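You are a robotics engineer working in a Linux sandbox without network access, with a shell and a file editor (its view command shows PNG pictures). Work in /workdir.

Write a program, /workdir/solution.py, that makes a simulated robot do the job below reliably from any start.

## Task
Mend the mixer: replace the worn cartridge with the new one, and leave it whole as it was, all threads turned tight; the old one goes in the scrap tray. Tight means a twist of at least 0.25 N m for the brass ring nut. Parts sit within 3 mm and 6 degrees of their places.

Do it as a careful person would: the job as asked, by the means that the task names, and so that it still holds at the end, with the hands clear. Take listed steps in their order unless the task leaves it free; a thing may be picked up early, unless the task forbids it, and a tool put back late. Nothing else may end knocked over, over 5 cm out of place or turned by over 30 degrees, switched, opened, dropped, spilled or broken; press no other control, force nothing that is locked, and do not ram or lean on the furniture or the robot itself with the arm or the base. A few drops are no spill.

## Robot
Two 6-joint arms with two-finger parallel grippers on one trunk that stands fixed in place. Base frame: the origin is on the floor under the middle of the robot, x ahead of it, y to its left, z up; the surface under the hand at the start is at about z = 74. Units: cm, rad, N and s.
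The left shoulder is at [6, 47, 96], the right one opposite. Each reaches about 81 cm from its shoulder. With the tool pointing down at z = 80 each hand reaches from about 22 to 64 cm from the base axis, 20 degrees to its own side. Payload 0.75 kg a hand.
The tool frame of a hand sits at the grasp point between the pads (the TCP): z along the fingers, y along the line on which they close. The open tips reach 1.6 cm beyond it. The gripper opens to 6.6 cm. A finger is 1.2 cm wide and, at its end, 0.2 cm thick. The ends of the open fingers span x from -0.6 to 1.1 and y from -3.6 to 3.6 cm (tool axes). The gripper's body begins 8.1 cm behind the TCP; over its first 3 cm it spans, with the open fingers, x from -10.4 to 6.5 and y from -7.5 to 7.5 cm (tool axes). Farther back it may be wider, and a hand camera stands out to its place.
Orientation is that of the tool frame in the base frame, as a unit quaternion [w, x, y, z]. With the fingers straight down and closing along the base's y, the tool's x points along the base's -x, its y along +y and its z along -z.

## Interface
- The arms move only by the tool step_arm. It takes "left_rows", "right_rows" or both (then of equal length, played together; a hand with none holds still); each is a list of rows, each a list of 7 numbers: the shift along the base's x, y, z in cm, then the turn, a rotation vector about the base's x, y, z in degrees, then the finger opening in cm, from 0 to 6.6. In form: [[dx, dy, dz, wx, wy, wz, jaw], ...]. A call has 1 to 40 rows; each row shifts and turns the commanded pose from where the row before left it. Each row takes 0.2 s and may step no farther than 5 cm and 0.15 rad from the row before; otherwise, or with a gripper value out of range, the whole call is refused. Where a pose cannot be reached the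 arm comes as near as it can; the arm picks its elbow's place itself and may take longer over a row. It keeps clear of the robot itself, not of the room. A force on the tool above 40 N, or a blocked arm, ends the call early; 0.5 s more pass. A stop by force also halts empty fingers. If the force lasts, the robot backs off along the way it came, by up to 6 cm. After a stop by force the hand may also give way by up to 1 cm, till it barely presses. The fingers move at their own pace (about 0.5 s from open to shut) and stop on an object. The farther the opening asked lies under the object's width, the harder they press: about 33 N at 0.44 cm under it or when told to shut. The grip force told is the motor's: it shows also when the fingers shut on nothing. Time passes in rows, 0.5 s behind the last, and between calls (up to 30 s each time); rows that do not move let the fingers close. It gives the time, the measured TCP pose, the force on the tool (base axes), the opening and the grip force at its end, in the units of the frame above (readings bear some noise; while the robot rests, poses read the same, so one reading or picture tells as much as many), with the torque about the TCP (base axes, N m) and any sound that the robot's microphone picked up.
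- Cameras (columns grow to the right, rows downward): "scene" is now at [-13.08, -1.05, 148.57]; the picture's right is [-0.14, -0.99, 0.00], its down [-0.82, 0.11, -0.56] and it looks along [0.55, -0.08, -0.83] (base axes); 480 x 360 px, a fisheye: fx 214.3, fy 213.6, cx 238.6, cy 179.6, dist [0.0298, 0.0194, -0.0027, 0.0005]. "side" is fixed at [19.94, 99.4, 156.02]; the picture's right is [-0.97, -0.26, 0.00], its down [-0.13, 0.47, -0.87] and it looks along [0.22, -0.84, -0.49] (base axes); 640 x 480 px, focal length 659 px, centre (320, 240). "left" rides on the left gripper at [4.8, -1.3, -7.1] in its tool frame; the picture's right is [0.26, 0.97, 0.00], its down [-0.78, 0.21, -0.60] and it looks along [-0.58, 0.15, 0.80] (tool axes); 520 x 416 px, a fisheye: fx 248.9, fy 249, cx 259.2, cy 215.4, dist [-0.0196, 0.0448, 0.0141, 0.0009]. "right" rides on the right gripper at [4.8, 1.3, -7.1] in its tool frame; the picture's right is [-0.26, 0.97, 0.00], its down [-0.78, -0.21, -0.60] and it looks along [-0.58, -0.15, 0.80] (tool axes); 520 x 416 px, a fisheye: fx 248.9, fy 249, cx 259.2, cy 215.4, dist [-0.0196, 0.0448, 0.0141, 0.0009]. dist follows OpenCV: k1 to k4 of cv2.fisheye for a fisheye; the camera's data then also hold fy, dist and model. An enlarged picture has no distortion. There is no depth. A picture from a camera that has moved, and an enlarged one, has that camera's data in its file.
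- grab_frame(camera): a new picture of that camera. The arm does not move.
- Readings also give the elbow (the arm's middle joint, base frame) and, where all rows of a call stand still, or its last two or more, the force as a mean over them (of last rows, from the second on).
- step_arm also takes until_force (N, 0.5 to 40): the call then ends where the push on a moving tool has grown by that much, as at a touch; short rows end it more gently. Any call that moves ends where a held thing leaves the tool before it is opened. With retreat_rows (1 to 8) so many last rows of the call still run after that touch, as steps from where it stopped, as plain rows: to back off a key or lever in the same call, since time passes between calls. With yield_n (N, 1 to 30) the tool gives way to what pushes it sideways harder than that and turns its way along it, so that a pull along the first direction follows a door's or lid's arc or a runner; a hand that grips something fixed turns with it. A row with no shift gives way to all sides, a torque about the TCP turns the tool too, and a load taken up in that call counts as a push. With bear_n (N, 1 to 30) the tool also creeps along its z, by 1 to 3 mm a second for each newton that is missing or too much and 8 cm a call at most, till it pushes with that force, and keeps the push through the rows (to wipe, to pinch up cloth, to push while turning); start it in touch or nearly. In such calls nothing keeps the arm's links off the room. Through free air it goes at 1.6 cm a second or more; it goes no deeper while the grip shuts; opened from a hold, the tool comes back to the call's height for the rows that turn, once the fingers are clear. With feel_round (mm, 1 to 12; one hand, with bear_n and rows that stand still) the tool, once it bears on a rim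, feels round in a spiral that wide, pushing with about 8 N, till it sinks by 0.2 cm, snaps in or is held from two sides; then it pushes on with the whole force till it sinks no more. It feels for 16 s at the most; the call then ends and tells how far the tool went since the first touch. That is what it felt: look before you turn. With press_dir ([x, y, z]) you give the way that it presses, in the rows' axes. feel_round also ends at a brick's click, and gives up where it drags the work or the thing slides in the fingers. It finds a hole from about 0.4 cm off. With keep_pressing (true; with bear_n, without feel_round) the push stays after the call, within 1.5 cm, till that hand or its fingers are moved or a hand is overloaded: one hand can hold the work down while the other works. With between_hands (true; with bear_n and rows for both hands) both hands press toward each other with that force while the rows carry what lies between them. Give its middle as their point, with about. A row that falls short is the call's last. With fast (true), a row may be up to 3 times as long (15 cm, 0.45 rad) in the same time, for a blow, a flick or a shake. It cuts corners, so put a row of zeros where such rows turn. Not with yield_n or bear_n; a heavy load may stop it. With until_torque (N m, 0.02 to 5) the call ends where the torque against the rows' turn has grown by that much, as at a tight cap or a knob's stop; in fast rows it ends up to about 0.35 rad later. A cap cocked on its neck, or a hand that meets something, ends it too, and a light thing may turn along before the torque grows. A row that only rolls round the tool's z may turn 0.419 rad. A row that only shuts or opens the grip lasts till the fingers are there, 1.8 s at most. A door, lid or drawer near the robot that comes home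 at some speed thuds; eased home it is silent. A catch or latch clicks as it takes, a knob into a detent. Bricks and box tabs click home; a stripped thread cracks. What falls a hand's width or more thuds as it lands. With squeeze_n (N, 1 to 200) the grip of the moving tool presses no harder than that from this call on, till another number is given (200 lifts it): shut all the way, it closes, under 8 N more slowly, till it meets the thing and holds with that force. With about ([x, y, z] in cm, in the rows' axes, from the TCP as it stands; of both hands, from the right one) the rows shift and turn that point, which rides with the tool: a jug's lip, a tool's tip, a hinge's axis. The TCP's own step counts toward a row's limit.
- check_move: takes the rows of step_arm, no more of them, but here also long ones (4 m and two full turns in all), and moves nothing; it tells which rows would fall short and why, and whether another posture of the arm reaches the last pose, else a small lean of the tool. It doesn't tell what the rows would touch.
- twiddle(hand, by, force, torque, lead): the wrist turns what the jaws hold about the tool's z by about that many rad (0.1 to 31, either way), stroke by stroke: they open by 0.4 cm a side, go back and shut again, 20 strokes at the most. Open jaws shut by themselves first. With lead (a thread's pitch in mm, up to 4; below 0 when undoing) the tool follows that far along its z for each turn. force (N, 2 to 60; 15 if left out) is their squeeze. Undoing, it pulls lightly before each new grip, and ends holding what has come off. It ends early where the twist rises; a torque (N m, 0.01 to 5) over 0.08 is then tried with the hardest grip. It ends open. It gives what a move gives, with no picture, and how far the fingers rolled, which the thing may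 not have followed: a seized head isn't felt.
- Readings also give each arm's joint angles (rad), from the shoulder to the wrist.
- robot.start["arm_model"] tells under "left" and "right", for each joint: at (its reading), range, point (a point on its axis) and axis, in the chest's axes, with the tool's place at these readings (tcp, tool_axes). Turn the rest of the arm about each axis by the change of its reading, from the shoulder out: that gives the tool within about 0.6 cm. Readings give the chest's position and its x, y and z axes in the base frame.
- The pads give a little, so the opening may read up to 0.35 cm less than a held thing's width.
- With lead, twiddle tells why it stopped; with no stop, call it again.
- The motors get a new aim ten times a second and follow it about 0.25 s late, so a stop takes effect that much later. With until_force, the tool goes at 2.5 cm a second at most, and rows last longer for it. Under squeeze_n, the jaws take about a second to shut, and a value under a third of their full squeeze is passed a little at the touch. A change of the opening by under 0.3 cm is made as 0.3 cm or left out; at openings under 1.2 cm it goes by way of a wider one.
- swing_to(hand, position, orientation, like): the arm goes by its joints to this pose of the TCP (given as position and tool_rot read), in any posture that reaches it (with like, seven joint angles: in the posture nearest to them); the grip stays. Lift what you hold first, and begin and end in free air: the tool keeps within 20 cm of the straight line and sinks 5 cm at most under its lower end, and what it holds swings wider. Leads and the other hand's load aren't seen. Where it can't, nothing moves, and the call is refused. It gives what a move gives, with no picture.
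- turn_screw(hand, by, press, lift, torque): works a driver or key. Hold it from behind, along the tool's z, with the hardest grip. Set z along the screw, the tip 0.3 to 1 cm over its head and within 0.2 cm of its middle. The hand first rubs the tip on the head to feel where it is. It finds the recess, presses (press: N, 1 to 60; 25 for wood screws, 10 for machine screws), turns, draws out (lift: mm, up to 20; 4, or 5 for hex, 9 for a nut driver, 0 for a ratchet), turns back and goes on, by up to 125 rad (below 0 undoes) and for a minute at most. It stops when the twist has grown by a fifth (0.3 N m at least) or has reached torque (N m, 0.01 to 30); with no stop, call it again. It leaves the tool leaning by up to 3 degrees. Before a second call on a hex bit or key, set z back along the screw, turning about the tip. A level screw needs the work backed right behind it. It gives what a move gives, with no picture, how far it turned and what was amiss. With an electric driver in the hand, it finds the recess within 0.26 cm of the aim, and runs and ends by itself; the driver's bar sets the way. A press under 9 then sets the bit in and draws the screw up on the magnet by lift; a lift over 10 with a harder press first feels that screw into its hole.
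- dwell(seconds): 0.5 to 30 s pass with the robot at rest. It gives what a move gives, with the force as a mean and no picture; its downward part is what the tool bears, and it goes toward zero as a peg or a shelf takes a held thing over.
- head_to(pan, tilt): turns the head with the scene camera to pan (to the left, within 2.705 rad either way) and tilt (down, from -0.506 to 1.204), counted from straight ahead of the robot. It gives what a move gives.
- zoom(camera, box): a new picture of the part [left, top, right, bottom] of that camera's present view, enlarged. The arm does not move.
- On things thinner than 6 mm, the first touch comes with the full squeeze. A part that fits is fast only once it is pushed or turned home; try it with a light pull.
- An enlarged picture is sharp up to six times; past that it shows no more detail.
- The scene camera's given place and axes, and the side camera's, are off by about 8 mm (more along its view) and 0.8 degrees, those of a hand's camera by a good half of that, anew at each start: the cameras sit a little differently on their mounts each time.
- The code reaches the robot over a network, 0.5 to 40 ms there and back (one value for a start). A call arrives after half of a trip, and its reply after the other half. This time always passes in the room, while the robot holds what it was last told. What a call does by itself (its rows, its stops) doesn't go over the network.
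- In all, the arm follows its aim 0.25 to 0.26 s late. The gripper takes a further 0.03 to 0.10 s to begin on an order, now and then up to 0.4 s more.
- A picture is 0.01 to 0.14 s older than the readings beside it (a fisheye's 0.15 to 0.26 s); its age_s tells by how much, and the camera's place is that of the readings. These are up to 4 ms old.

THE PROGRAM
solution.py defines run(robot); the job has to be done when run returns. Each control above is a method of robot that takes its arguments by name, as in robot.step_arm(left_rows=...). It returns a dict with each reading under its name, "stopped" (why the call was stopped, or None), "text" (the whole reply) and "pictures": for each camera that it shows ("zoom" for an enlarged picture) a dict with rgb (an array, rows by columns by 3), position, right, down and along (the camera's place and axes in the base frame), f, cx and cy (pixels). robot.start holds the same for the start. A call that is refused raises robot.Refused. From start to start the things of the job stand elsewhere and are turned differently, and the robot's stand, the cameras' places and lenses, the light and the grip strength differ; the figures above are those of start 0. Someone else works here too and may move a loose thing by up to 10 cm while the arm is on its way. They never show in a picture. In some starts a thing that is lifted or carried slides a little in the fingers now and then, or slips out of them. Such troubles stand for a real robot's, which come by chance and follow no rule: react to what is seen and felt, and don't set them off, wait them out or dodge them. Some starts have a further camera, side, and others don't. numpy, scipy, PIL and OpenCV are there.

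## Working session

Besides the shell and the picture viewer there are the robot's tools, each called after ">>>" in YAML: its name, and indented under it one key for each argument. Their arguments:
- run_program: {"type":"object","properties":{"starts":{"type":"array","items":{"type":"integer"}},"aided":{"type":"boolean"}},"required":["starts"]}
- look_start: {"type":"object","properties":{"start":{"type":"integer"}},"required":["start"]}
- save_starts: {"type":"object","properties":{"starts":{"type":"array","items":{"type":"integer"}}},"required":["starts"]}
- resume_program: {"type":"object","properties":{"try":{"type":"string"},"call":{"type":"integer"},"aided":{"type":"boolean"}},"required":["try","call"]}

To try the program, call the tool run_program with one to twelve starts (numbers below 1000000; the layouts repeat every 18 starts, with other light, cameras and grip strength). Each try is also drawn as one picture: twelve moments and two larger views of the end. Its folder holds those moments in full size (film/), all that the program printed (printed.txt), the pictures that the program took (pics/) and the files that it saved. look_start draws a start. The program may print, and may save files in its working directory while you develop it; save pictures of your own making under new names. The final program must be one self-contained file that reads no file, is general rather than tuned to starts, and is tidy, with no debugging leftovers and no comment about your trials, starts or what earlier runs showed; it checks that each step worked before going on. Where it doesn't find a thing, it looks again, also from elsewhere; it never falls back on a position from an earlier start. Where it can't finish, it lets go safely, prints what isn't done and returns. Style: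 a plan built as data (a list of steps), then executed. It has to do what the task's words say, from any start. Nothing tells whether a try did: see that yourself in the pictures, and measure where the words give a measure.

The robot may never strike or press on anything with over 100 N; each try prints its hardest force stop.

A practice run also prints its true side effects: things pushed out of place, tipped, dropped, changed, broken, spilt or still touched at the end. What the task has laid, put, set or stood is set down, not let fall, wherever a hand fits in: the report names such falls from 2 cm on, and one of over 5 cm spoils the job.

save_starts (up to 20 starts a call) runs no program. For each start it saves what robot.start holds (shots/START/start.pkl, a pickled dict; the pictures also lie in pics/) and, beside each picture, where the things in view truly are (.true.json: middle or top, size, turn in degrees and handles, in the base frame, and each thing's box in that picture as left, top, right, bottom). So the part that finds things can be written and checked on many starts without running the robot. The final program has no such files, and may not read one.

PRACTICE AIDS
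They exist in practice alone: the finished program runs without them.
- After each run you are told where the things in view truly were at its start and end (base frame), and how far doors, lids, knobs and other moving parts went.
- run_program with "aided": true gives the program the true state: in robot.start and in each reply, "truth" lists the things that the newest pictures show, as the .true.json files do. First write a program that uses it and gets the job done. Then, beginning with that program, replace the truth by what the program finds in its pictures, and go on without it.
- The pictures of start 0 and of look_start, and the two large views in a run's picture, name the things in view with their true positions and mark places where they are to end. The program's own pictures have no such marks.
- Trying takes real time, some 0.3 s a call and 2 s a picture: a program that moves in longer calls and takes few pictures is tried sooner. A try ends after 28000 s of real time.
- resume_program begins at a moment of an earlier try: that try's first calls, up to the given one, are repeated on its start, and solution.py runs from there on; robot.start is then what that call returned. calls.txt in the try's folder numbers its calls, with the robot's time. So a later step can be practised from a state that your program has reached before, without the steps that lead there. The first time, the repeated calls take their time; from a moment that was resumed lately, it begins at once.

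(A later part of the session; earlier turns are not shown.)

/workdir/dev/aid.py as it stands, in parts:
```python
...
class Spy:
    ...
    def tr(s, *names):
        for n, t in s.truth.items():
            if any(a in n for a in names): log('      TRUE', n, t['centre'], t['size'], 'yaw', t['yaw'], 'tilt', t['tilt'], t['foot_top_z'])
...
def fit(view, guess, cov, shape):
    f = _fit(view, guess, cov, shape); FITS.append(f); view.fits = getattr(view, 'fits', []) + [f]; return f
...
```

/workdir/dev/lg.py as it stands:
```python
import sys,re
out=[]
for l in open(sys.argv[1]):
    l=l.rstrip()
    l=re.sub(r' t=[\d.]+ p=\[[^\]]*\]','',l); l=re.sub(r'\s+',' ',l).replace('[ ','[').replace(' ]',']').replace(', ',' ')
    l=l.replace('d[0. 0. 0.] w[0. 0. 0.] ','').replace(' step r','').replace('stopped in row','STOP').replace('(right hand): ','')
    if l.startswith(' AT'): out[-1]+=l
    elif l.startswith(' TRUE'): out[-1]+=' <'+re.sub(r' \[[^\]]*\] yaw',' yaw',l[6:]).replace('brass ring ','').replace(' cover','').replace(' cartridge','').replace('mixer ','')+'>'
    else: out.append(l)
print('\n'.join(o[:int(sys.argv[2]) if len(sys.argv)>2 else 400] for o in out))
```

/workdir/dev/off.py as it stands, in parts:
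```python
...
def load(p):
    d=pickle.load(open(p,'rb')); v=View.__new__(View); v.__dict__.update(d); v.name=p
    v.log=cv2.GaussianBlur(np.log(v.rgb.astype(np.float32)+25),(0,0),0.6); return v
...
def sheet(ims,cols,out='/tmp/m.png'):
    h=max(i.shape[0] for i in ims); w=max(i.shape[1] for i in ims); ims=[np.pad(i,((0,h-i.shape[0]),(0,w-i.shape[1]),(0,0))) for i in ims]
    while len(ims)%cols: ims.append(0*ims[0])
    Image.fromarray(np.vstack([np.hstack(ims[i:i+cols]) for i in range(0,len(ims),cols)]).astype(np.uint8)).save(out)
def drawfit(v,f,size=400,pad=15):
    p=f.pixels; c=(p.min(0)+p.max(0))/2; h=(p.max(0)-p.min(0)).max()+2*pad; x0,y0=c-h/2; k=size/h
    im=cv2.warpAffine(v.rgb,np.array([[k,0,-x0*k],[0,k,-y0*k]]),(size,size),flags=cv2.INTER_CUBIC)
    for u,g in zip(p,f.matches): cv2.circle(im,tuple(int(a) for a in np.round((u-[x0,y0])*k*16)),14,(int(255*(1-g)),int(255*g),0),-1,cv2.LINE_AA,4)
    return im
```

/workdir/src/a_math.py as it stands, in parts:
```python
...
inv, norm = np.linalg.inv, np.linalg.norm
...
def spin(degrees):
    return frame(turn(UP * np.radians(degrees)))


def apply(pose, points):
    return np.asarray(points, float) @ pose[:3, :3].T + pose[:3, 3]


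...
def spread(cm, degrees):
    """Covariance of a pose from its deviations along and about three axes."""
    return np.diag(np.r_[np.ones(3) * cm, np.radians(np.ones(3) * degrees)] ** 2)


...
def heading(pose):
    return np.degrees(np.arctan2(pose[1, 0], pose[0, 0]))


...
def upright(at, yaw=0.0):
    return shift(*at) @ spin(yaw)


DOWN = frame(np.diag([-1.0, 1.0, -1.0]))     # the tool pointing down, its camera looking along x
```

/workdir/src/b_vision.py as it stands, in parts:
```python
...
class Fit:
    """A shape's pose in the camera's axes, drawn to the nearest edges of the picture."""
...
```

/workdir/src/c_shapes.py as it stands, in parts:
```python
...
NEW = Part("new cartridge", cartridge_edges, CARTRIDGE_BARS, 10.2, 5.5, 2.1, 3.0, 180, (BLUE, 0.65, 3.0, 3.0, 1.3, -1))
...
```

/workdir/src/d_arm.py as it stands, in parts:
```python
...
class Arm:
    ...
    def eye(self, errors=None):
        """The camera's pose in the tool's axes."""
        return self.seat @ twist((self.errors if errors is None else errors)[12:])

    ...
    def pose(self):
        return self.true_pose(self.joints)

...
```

View /tmp/m.png

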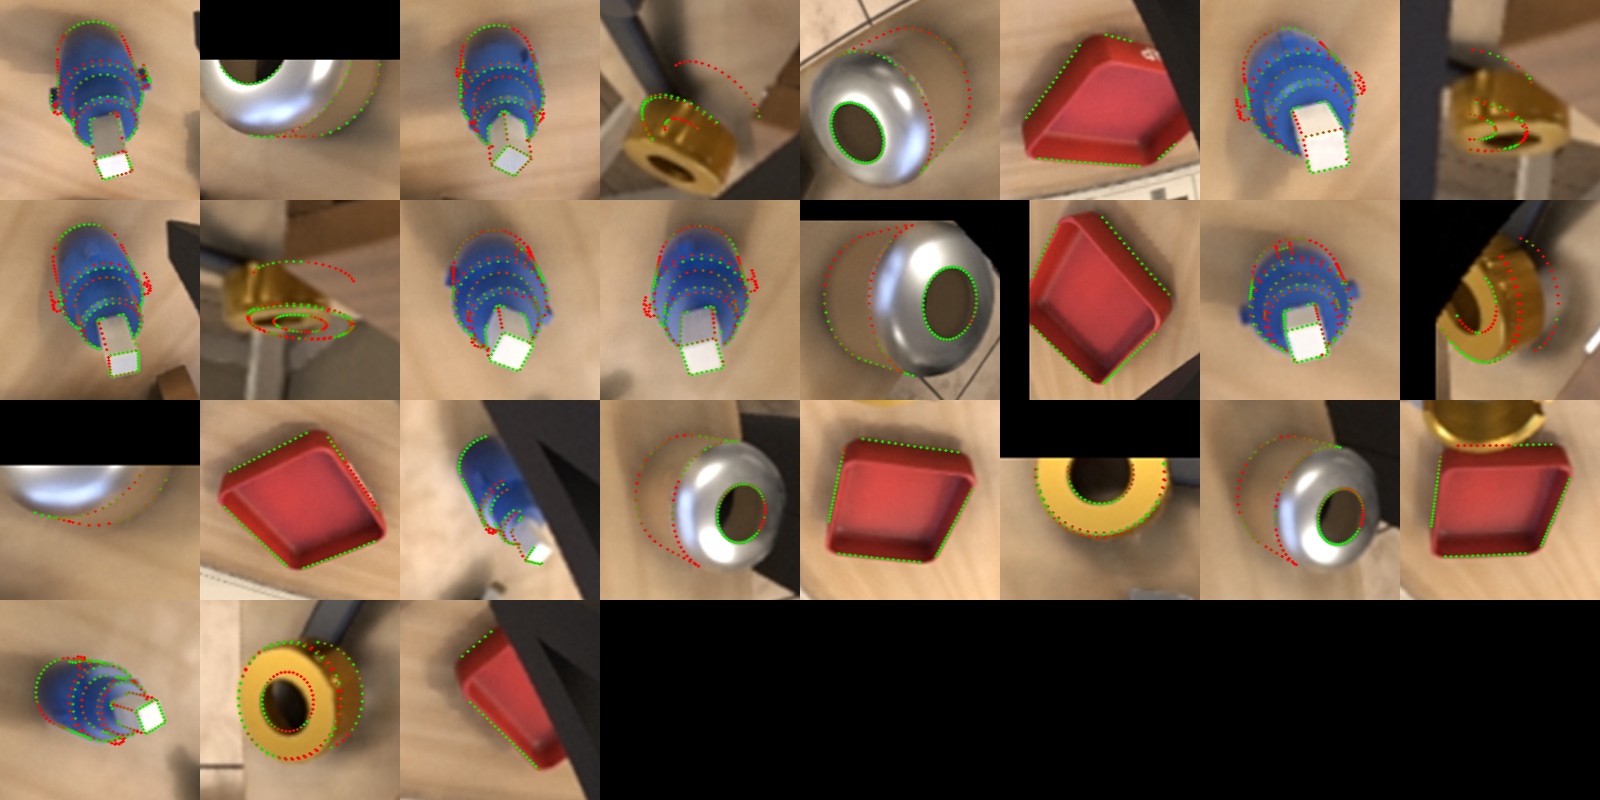

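```bash
cd /workdir && cat > /tmp/t.py <<'E'
exec(open('/workdir/dev/off.py').read())
fs=[f'/workdir/runs/027_start4/v{k}.pkl' for k in (336,343,347,353,358,364,371,378,385)]+[f'/workdir/runs/031_start4/v{k}.pkl' for k in (404,408,415,421,426)]
ims=[]
for f in fs:
    v=load(f); tr=v.truth['new cartridge']; c=np.array([*tr['centre'][:2],tr['centre'][2]-3.4]); t=time.time()
    if '031' in f and f[-7:-4]>'410': c=apply(v.tool,(0.2,0,5.8)); y0=heading(v.tool@DOWN)
    else: y0=-49
    cov=spread((.3,.3,.3),(1.5,1.5,8))
    F=fit(v,inv(v.pose)@upright(c,y0+5),cov,NEW.shape)
    G=Fit(v,F.pose@spin(90),F.pose@spin(90),cov,NEW.shape); H=Fit(v,F.pose,F.pose,cov,NEW.shape)
    W=v.pose@F.pose; sd=np.sqrt(np.diag(inv(F.info+1e-6*np.eye(6))))
    print(f[-7:-4],f'{time.time()-t:.1f}s sc{F.score:.0f} {H.score:.0f} other {G.score:.0f} sh{F.share:.2f} n{F.count}',W[:3,3],np.degrees(W[:2,2]),f'{heading(W):.1f}','| true',tr['centre'],tr['yaw']+90,tr['tilt'],'sd',sd[:3],np.degrees(sd[3:]), 'in tool',(inv(v.tool)@W)[:3,3])
    ims.append(drawfit(v,F,320))
sheet(ims,5)
E
python3 /tmp/t.py
```

```text
336 0.5s sc108 109 other 96 sh0.48 n225 [33.64  0.1  73.97] [-0.23 -0.52] -48.3 | true [33.8, 0.0, 77.4] -49.0 0 sd [0.   0.01 0.01] [0.09 0.06 0.29] in tool [-2.52  0.37  6.72]
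343 0.4s sc111 111 other 95 sh0.48 n229 [33.64  0.1  73.99] [-0.26 -0.44] -48.5 | true [33.8, 0.0, 77.4] -49.0 0 sd [0.   0.01 0.02] [0.08 0.06 0.21] in tool [-1.9  -0.48  9.25]
347 0.3s sc100 100 other 87 sh0.44 n230 [33.67  0.1  73.95] [-0.28 -0.29] -49.0 | true [33.8, 0.0, 77.4] -49.0 0 sd [0.01 0.01 0.01] [0.07 0.08 0.21] in tool [-2.85 -0.12  9.35]
353 0.3s sc103 103 other 98 sh0.48 n217 [33.73  0.15 73.96] [-0.27 -0.18] -48.1 | true [33.8, 0.0, 77.4] -49.0 0 sd [0.01 0.   0.02] [0.06 0.09 0.23] in tool [0.58 1.58 8.85]
358 0.3s sc108 109 other 100 sh0.51 n215 [33.73  0.13 73.96] [-0.28 -0.15] -49.1 | true [33.8, 0.0, 77.4] -49.0 0 sd [0.01 0.   0.01] [0.05 0.1  0.18] in tool [-3.35  1.91  8.34]
364 0.4s sc109 109 other 98 sh0.46 n237 [33.65  0.05 73.96] [-0.14 -0.38] -48.8 | true [33.8, 0.0, 77.4] -49.0 0 sd [0.01 0.01 0.02] [0.07 0.07 0.18] in tool [-1.49 -0.42 11.03]
371 0.4s sc115 115 other 109 sh0.53 n216 [33.71  0.   73.97] [ 0.02 -0.33] -49.2 | true [33.8, 0.0, 77.4] -49.0 0 sd [0.01 0.   0.01] [0.05 0.08 0.2 ] in tool [-0.58 -0.79  8.78]
378 0.3s sc105 105 other 93 sh0.44 n240 [33.63  0.11 74.  ] [-0.23 -0.55] -48.6 | true [33.8, 0.0, 77.4] -49.0 0 sd [0.   0.01 0.03] [0.07 0.07 0.17] in tool [-0.13  0.35 15.02]
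385 0.3s sc105 106 other 91 sh0.47 n226 [33.64  0.1  74.02] [-0.25 -0.59] -48.5 | true [33.8, 0.0, 77.4] -49.0 0 sd [0.   0.01 0.01] [0.09 0.06 0.2 ] in tool [-1.07  0.5   8.44]
404 0.3s sc109 109 other 104 sh0.51 n214 [33.74  0.16 73.96] [-0.36 -0.24] -48.5 | true [33.8, 0.0, 77.4] -49.0 0 sd [0.01 0.   0.01] [0.06 0.08 0.28] in tool [0.17 0.15 5.83]
408 0.3s sc91 92 other 87 sh0.54 n170 [33.6   0.04 73.94] [-0.37 -0.24] -48.4 | true [33.7, -0.1, 77.4] -49.0 0 sd [0.01 0.   0.01] [0.06 0.09 0.27] in tool [0.14 0.07 5.72]
415 0.3s sc96 95 other 90 sh0.57 n170 [33.62 -0.03 79.93] [-0.43 -0.15] -49.0 | true [33.7, -0.1, 83.4] -49.0 0 sd [0.01 0.   0.01] [0.05 0.11 0.22] in tool [0.15 0.08 5.68]
421 0.3s sc97 97 other 94 sh0.58 n168 [ 42.11 -11.77  94.49] [-0.42 -1.31] -35.2 | true [42.1, -11.9, 97.9] -35.0 1 sd [0.01 0.   0.01] [0.06 0.09 0.22] in tool [0.17 0.06 5.73]
426 0.3s sc100 99 other 95 sh0.59 n169 [ 41.87 -11.9   89.31] [-0.38 -0.6 ] -35.3 | true [41.8, -12.0, 92.7] -35.0 0 sd [0.01 0.   0.01] [0.06 0.09 0.22] in tool [0.16 0.06 5.74]
```

View /tmp/m.png

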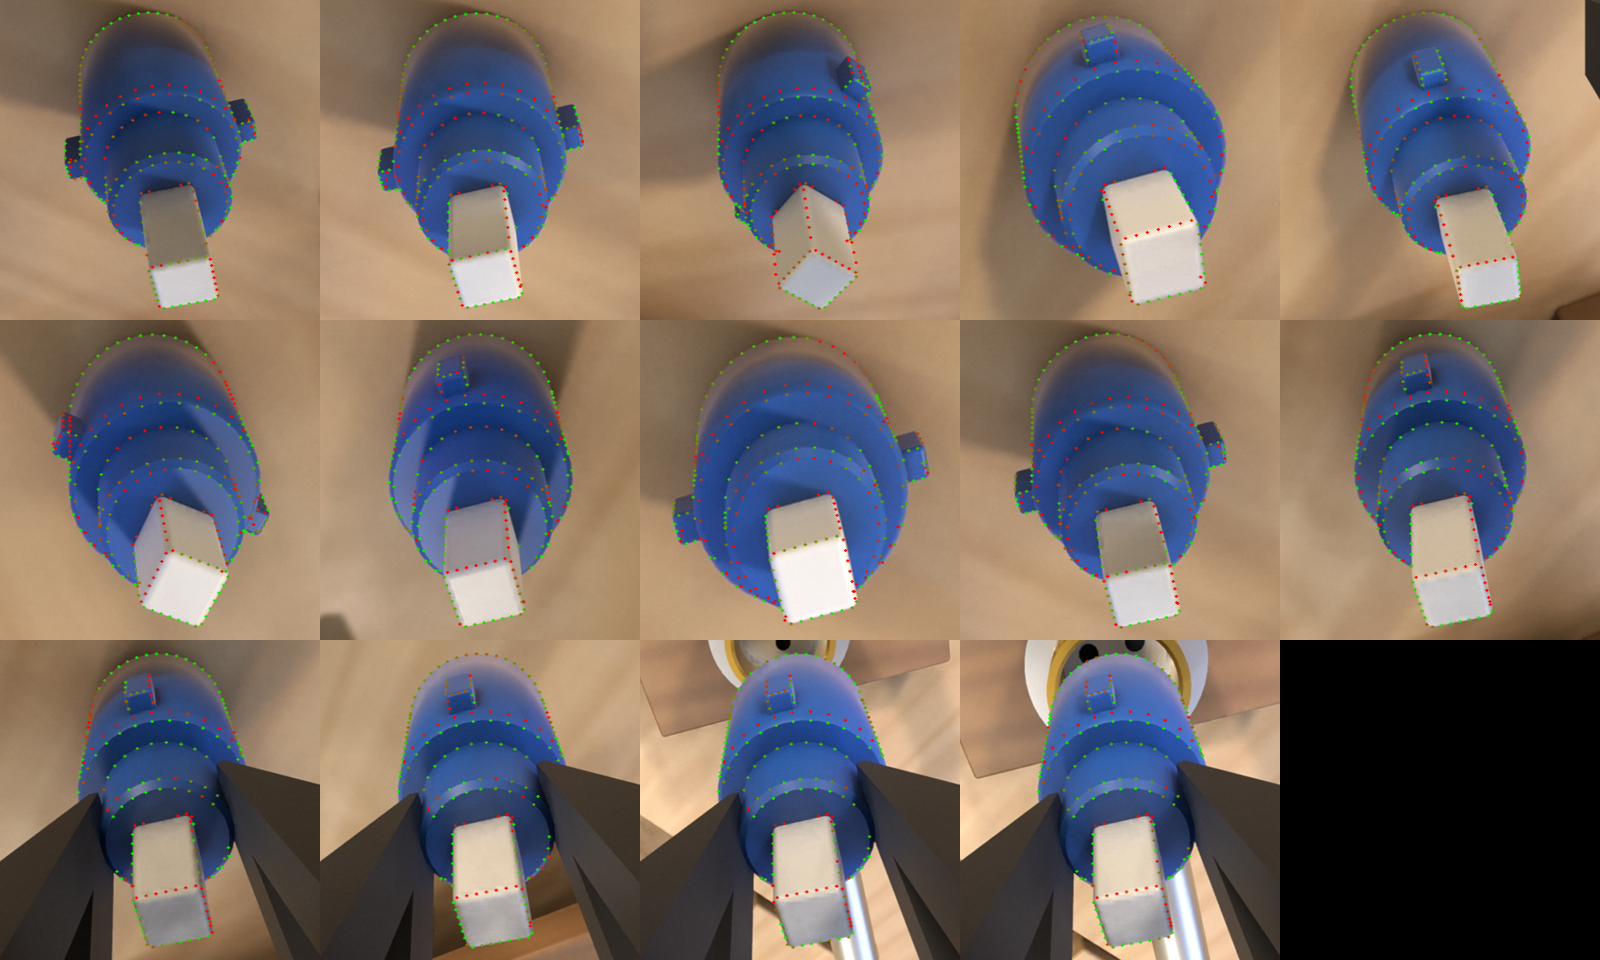

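```bash
cd /workdir && python3 dev/lg.py runs/020_start4/log.txt 230 | sed -n '8,60p' | cut -c1-200; python3 dev/lg.py runs/023_start4/log.txt 230 | sed -n '1,18p' | cut -c1-220; grep -h -o "stopped in row[^|]*" runs/0*/log.txt | sed -E 's/[0-9.]+/N/g' | sort | uniq -c | sort -rn | head
```

```text
 #169 n13 d[-0.04 0.03 0.04] w[0. -0.1 -0.] F=[3.0 2.0 3.4] Tz=-0.07 gap=4.38 gf=32.8
 #170 n13 d[-0.01 0.03 0.02] w[0. 0. -0.] F=[2.2 2.0 5.2] Tz=-0.04 gap=4.38 gf=33.1
 #171 n3 d[-0.05 -0.03 -1.77] w[0. 0. 0.1] F=[4.4 5.7 12.6] Tz=-0.09 gap=4.38 gf=33.7 AT [-0.17 0.1 14.69] z[-0.2 -0.2] yaw 159.0 <nut [42.0 -12.0 87.6] yaw -13.0 tilt 0 [86.6 88.6]>
 #173 n6 d[0. -0. -0.05] w[6.3 -1.3 -119.8] {'until_torque': 0.3} F=[8.5 6.5 10.8] Tz=0.04 gap=4.38 gf=32.8 AT [0.13 0.12 14.59] z[-0.2 -1.1] yaw 39.7 <nut [42.0 -12.0 87.6] yaw -132.0 tilt 0 [86.6 88
 #175 n6 d[0. -0. -0.05] w[6.3 -1.3 -119.8] {'until_torque': 0.3} F=[-5.5 -5.4 10.4] Tz=0.11 gap=4.38 gf=32.9 AT [0.01 -0.13 14.5] z[-0.9 -0.5] yaw -80.7 <nut [42.0 -12.0 87.5] yaw 108.0 tilt 0 [86.5 
 #177 n2 F=[2.1 1.8 5.1] Tz=0.06 gap=5.97 gf=0.1
 #178 n12 d[0. 0. 0.] w[-12.6 2.5 239.7] F=[-10.3 -11.1 -0.4] Tz=-0.05 gap=5.97 gf=0.0 AT [-0.08 -0.22 13.89] z[-0.3 0.4] yaw 158.2
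 #179 n2 F=[-4.0 -4.7 1.0] Tz=-0.09 gap=4.38 gf=33.7 AT [0.06 0. 13.85] z[-0.3 0.] yaw 158.6
 #180 n6 d[0. -0. -0.05] w[6.3 -1.3 -119.8] {'until_torque': 0.3} F=[6.5 6.0 5.7] Tz=0.07 gap=4.38 gf=33.5 AT [-0.05 -0. 13.77] z[-0.2 -0.3] yaw 39.8 <nut [42.0 -12.0 87.5] yaw -11.0 tilt 0 [86.5 88.5
 #182 n6 d[0. -0. -0.05] w[6.3 -1.3 -119.8] {'until_torque': 0.3} F=[6.8 6.3 3.7] Tz=0.01 gap=4.38 gf=33.0 AT [-0.04 0.09 13.73] z[-0.9 -0.6] yaw -80.7 <nut [42.0 -12.0 87.4] yaw -132.0 tilt 0 [86.4 8
 #184 n2 F=[-1.5 -1.3 0.6] Tz=-0.01 gap=6.0 gf=0.1
 #185 n12 d[0. 0. 0.] w[-12.6 2.5 239.7] F=[-9.6 -10.6 -0.4] Tz=0.01 gap=6.0 gf=0.0 AT [-0.13 -0.21 13.73] z[-0.2 0.5] yaw 158.2
 #186 n2 F=[-3.3 -4.0 -0.1] Tz=-0.08 gap=4.29 gf=33.0 AT [0. 0.01 13.67] z[-0.2 0.] yaw 158.6
 #187 n6 d[0. -0. -0.05] w[6.3 -1.3 -119.8] {'until_torque': 0.3} F=[9.3 7.3 7.2] Tz=0.09 gap=4.29 gf=32.7 AT [-0.02 0.02 13.62] z[-0.2 -0.2] yaw 39.7 <nut [42.0 -12.0 87.4] yaw 109.0 tilt 0 [86.4 88.
 #189 n6 d[0. -0. -0.05] w[6.3 -1.3 -119.8] {'until_torque': 0.3} F=[-2.6 -4.2 -0.2] Tz=0.03 gap=4.29 gf=32.7 AT [-0.03 0.04 13.57] z[-1. -0.7] yaw -80.5 <nut [42.0 -12.0 87.3] yaw -12.0 tilt 0 [86.3 
 #191 n2 F=[4.0 4.8 2.0] Tz=0.03 gap=6.0 gf=0.1
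 #192 n12 d[0. 0. 0.] w[-12.6 2.5 239.7] F=[-11.9 -11.3 -0.4] Tz=-0.04 gap=6.0 gf=0.0 AT [-0.14 -0.21 13.58] z[-0.2 0.5] yaw 158.2
 #193 n2 F=[1.6 0.8 0.1] Tz=-0.09 gap=4.38 gf=33.3 AT [-0.06 0.04 13.6] z[-0.2 -0.1] yaw 158.6
 #194 n6 d[0. -0. -0.05] w[6.3 -1.3 -119.8] {'until_torque': 0.3} F=[12.8 11.9 5.8] Tz=0.08 gap=4.38 gf=32.9 AT [0.04 0.05 13.53] z[-0.3 -0.6] yaw 39.7 <nut [42.0 -12.0 87.3] yaw -130.0 tilt 0 [86.3 8
 #196 n6 d[0. -0. -0.05] w[6.3 -1.3 -119.8] {'until_torque': 0.3} F=[3.4 2.7 0.3] Tz=0.03 gap=4.35 gf=32.7 AT [-0. 0.03 13.47] z[-0.9 -0.6] yaw -80.3 <nut [42.0 -12.0 87.2] yaw 110.0 tilt 0 [86.2 88.2
 #198 n2 F=[-0.2 -1.3 0.7] Tz=0.0 gap=5.94 gf=0.1
 #199 n12 d[0. 0. 0.] w[-12.6 2.5 239.7] F=[-11.9 -11.2 -0.7] Tz=0.01 gap=5.94 gf=0.0 AT [-0.14 -0.21 13.56] z[-0.1 0.4] yaw 158.5
 #200 n2 F=[2.2 1.1 1.3] Tz=0.0 gap=4.41 gf=32.8 AT [-0.04 0.07 13.58] z[-0.3 -0.1] yaw 158.7
CHECKPOINT 200
 #201 n24 d[0.01 -0. -0.1] w[12.6 -2.5 -239.7] {'until_torque': 0.3} F=[5.4 5.3 3.0] Tz=-0.11 gap=4.32 gf=30.2 STOP 16 the torque grew by the amount asked; the commanded pose is now the measured one A
SEE 203 nut False 39 0.27 tool [-0.02 0.03 13.42] z[-0.2 -0.6] yaw 23.8 corr [0. 0. 0.] [0. 0. 0.]
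CHECKPOINT 203
 #204 n1 d[0. 0. 0.] w[0.1 -0. -1.5] F=[-3.5 -4.2 -1.6] Tz=0.1 gap=4.32 gf=30.5 AT [-0.02 0.03 13.42] z[-0.2 -0.6] yaw 23.9 <nut [42.0 -12.0 87.2] yaw -11.0 tilt 0 [86.2 88.2]>
 #206 n1 d[0. 0. 0.] w[0.1 -0. -1.5] F=[-4.6 -4.0 -2.1] Tz=0.15 gap=4.32 gf=29.6 AT [-0.02 0.03 13.42] z[-0.2 -0.6] yaw 22.6 <nut [42.0 -12.0 87.2] yaw -12.0 tilt 0 [86.2 88.2]>
 #208 n1 d[0. 0. 0.] w[0.1 -0. -1.5] F=[-5.1 -4.7 -2.0] Tz=0.19 gap=4.32 gf=29.9 AT [-0.02 0.03 13.43] z[-0.4 -0.6] yaw 21.5 <nut [42.0 -12.0 87.2] yaw -13.0 tilt 0 [86.2 88.2]>
 #210 n1 d[0. 0. 0.] w[0.1 -0. -1.5] F=[-4.1 -5.0 -2.5] Tz=0.22 gap=4.32 gf=29.3 AT [-0.03 0.02 13.43] z[-0.4 -0.6] yaw 20.5 <nut [42.0 -12.0 87.2] yaw -14.0 tilt 0 [86.2 88.2]>
 #212 n1 d[0. 0. 0.] w[0.1 -0. -1.5] F=[-5.3 -6.6 -3.7] Tz=0.32 gap=4.32 gf=30.3 AT [-0.03 0.02 13.42] z[-0.5 -0.6] yaw 19.2 <nut [42.0 -12.0 87.2] yaw -15.0 tilt 0 [86.2 88.2]>
 #214 n1 d[0. 0. 0.] w[0.1 -0. -1.5] F=[-5.4 -5.1 -3.4] Tz=0.34 gap=4.32 gf=30.1 AT [-0.04 0.03 13.43] z[-0.6 -0.6] yaw 18.4 <nut [42.0 -12.0 87.2] yaw -16.0 tilt 0 [86.2 88.2]>
 #216 n1 d[0. 0. 0.] w[0.1 -0. -1.5] F=[2.4 3.0 1.2] Tz=0.38 gap=4.32 gf=30.2 AT [-0.04 0.03 13.43] z[-0.8 -0.5] yaw 17.1 <nut [42.0 -12.0 87.2] yaw -17.0 tilt 0 [86.2 88.2]>
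 #218 n1 d[0. 0. 0.] w[0.1 -0. -1.5] F=[-4.9 -5.3 -2.5] Tz=0.54 gap=4.32 gf=29.4 AT [-0.04 0.03 13.43] z[-0.7 -0.6] yaw 16.4 <nut [42.0 -12.0 87.2] yaw -18.0 tilt 0 [86.2 88.2]>
 #220 n1 d[0. 0. 0.] w[0.1 -0. -1.5] F=[3.0 1.4 0.0] Tz=0.5 gap=4.32 gf=29.5 AT [-0.04 0.03 13.43] z[-0.7 -0.5] yaw 15.1 <nut [42.0 -12.0 87.2] yaw -19.0 tilt 0 [86.2 88.2]>
 #222 n1 d[0. 0. 0.] w[0.1 -0. -1.5] F=[-5.9 -5.2 -3.3] Tz=0.66 gap=4.32 gf=30.2 AT [-0.07 0.02 13.43] z[-0.8 -0.4] yaw 14.0 <nut [42.0 -12.0 87.2] yaw -20.0 tilt 0 [86.2 88.2]>
 #224 n1 d[0. 0. 0.] w[0.1 -0. -1.5] F=[2.8 1.8 1.0] Tz=0.59 gap=4.32 gf=30.8 AT [-0.06 0.02 13.43] z[-0.9 -0.5] yaw 12.2 <nut [42.0 -12.0 87.2] yaw -20.0 tilt 0 [86.2 88.2]>
 #226 n1 d[0. 0. 0.] w[0.1 -0. -1.5] F=[-4.2 -5.8 -0.9] Tz=0.78 gap=4.32 gf=30.6 AT [-0.07 0.02 13.43] z[-0.9 -0.5] yaw 11.5 <nut [42.0 -12.0 87.2] yaw -21.0 tilt 0 [86.2 88.2]>
 #228 n1 d[0. 0. 0.] w[0.1 -0. -1.5] F=[1.7 0.1 1.6] Tz=0.69 gap=4.32 gf=29.9 AT [-0.07 0.02 13.43] z[-1.1 -0.5] yaw 9.9 <nut [42.0 -12.0 87.2] yaw -22.0 tilt 0 [86.2 88.2]>
 #230 n1 d[0. 0. 0.] w[0.1 -0. -1.5] F=[-5.8 -7.3 -2.7] Tz=0.8 gap=4.32 gf=30.5 AT [-0.1 0. 13.44] z[-1.1 -0.4] yaw 8.7 <nut [42.0 -12.0 87.2] yaw -22.0 tilt 0 [86.2 88.2]>
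 #232 n2 F=[-1.4 -1.6 1.6] Tz=-0.07 gap=6.03 gf=0.0 <nut [42.0 -12.0 87.2] yaw -22.0 tilt 0 [86.2 88.2]>
TEST
 #13 n2 d[0.01 0.01 1.] w[-0. -0. -0.1] F=[-8.9 -7.5 -10.8] Tz=0.02 gap=4.09 gf=33.1 AT [0.15 -0.01 17.55] z[-0.1 0.2] yaw 0.1 <lever [44.6 -13.8 91.4] yaw -125.0 tilt 0 [89.5 93.4]>
 #15 n1 d[-0. -0. 0.4] w[-0. -0. -0.] F=[-3.7 -2.8 -12.9] Tz=0.04 gap=4.09 gf=32.4 AT [0.14 -0.02 17.56] z[-0.1 0.5] yaw 0.2 <lever [44.6 -13.8 91.4] yaw -125.0 tilt 0 [89.5 93.4]>
 #17 n1 d[-0. -0.01 0.4] w[-0. -0. -0.] F=[-6.2 -5.7 -20.0] Tz=-0.02 gap=4.09 gf=33.2 AT [0.14 -0.02 17.57] z[-0.1 0.6] yaw 0.0 <lever [44.6 -13.8 91.4] yaw -125.0 tilt 0 [89.5 93.4]>
 #19 n1 d[-0.01 -0.01 0.4] w[-0. -0. -0.] F=[1.7 1.9 -9.5] Tz=-0.03 gap=4.09 gf=32.6 heard: pop AT [0.1 -0.07 18.04] z[0.1 0.8] yaw 0.2 <lever [44.6 -13.9 91.9] yaw -125.0 tilt 0 [90.0 93.9]>
 #21 n1 d[-0.01 -0.01 0.4] w[-0. -0. -0.] F=[2.7 3.9 -11.2] Tz=0.02 gap=4.09 gf=32.7 AT [0.1 -0.09 18.3] z[0.2 1.] yaw 0.1 <lever [44.6 -13.9 92.2] yaw -125.0 tilt 0 [90.2 94.1]>
 #23 n1 d[-0.01 -0.01 0.4] w[-0. -0. -0.] F=[3.8 4.8 -11.1] Tz=-0.02 gap=4.09 gf=33.3 AT [0.12 -0.07 18.62] z[0.2 1.1] yaw 0.1 <lever [44.6 -13.9 92.5] yaw -125.0 tilt 1 [90.5 94.5]>
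 #25 n1 d[-0.01 -0.01 0.4] w[-0. -0. -0.] F=[1.7 1.6 -8.0] Tz=0.0 gap=4.09 gf=33.3 AT [0.08 -0.29 19.06] z[0.3 1.7] yaw 0.3 <lever [44.4 -14.0 92.9] yaw -125.0 tilt 1 [90.9 94.9]>
 #27 n3 d[0.03 0.03 -1.5] w[0. 0. 0.1] F=[10.9 10.4 1.9] Tz=-0.02 gap=4.09 gf=32.6 AT [0.13 -0.06 18.6] z[0.2 0.7] yaw 0.4 <lever [44.6 -13.9 92.5] yaw -125.0 tilt 0 [90.5 94.4]>
 #29 n2 d[-0. 0. -1.] w[0. 0. 0.1] F=[3.7 4.7 3.0] Tz=-0.01 gap=4.09 gf=33.1 AT [0.14 -0.01 18.03] z[0.1 0.3] yaw 0.3 <lever [44.6 -13.8 91.9] yaw -125.0 tilt 0 [90.0 93.8]>
 #31 n1 d[-0. -0. -0.5] w[0. 0. 0.] F=[3.0 2.1 2.2] Tz=0.0 gap=4.09 gf=33.5 AT [0.13 -0. 17.74] z[0.1 0.1] yaw 0.3 <lever [44.6 -13.8 91.6] yaw -125.0 tilt 1 [89.7 93.6]>
 #33 n1 d[-0. -0. -0.4] w[0. 0. 0.] F=[4.6 4.6 10.1] Tz=0.0 gap=4.09 gf=32.9 AT [0.17 0.03 17.64] z[0. -0.1] yaw 0.3 <lever [44.6 -13.8 91.5] yaw -125.0 tilt 1 [89.6 93.5]>
 #35 n1 d[-0.01 -0. -0.4] w[0. 0. 0.] F=[5.1 6.0 14.9] Tz=-0.07 gap=4.09 gf=32.5 AT [0.18 0.03 17.63] z[0. -0.4] yaw 0.1 <lever [44.6 -13.8 91.5] yaw -125.0 tilt 1 [89.6 93.5]>
 #37 n1 d[-0.01 -0.01 -0.4] w[0. 0. 0.] F=[2.5 2.2 19.2] Tz=-0.07 gap=4.09 gf=32.8 AT [0.19 0.04 17.62] z[-0.1 -0.7] yaw 0.1 <lever [44.6 -13.8 91.5] yaw -125.0 tilt 1 [89.6 93.5]>
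 #39 n1 d[-0.01 -0.01 -0.4] w[0. 0. 0.] F=[1.8 2.6 21.1] Tz=-0.04 gap=4.09 gf=33.4 AT [0.19 0.02 17.61] z[-0.1 -1.1] yaw 0.2 <lever [44.6 -13.8 91.5] yaw -125.0 tilt 2 [89.5 93.5]>
 #41 n1 d[-0.01 -0.01 -0.4] w[0. 0. 0.] F=[1.7 1.7 24.1] Tz=-0.01 gap=4.09 gf=33.2 AT [0.19 0.02 17.58] z[-0.1 -1.4] yaw 0.2 <lever [44.6 -13.9 91.5] yaw -125.0 tilt 2 [89.5 93.5]>
 #43 n1 d[-0.01 -0.01 -0.3] w[0. 0. 0.] F=[0.9 0.0 27.7] Tz=0.02 gap=4.09 gf=32.7 heard: snap AT [0.18 0. 17.49] z[-0.1 -1.4] yaw 0.2 <lever [44.6 -13.9 91.4] yaw -125.0 tilt 1 [89.5 93.4]>
TEST
      9 stopped in row N (right hand): the force on the tool changed by as much as was asked; the commanded pose now lies on the row's line, as far along as 
      5 stopped in row N (right hand): the force on the tool changed by as much as was asked; the commanded pose now lies on the row's line, as far along as t
      2 stopped in row N (right hand): the force on the tool changed by as much as was asked; the commanded pose now lies on the row's line, as far along as the tool got stopped in row N (right hand): the force on the tool changed by as much as was asked; the commanded pose now lies on the row's line, as far along as the tool got
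      2 stopped in row N (right hand): it sank and bears again, or is held from two sides; the commanded pose is now the measured one
      1 stopped in row N (right hand): the torque grew by the amount asked; the commanded pose is now the measured one
      1 stopped in row N (right hand): the force on the tool passed its limit at N N (the readings are from after the stop); the commanded pose is now the measured one
      1 stopped in row N (right hand): the force on the tool changed by as much as was asked; the commanded pose now lies on the row's line, as far along as the tool got
```

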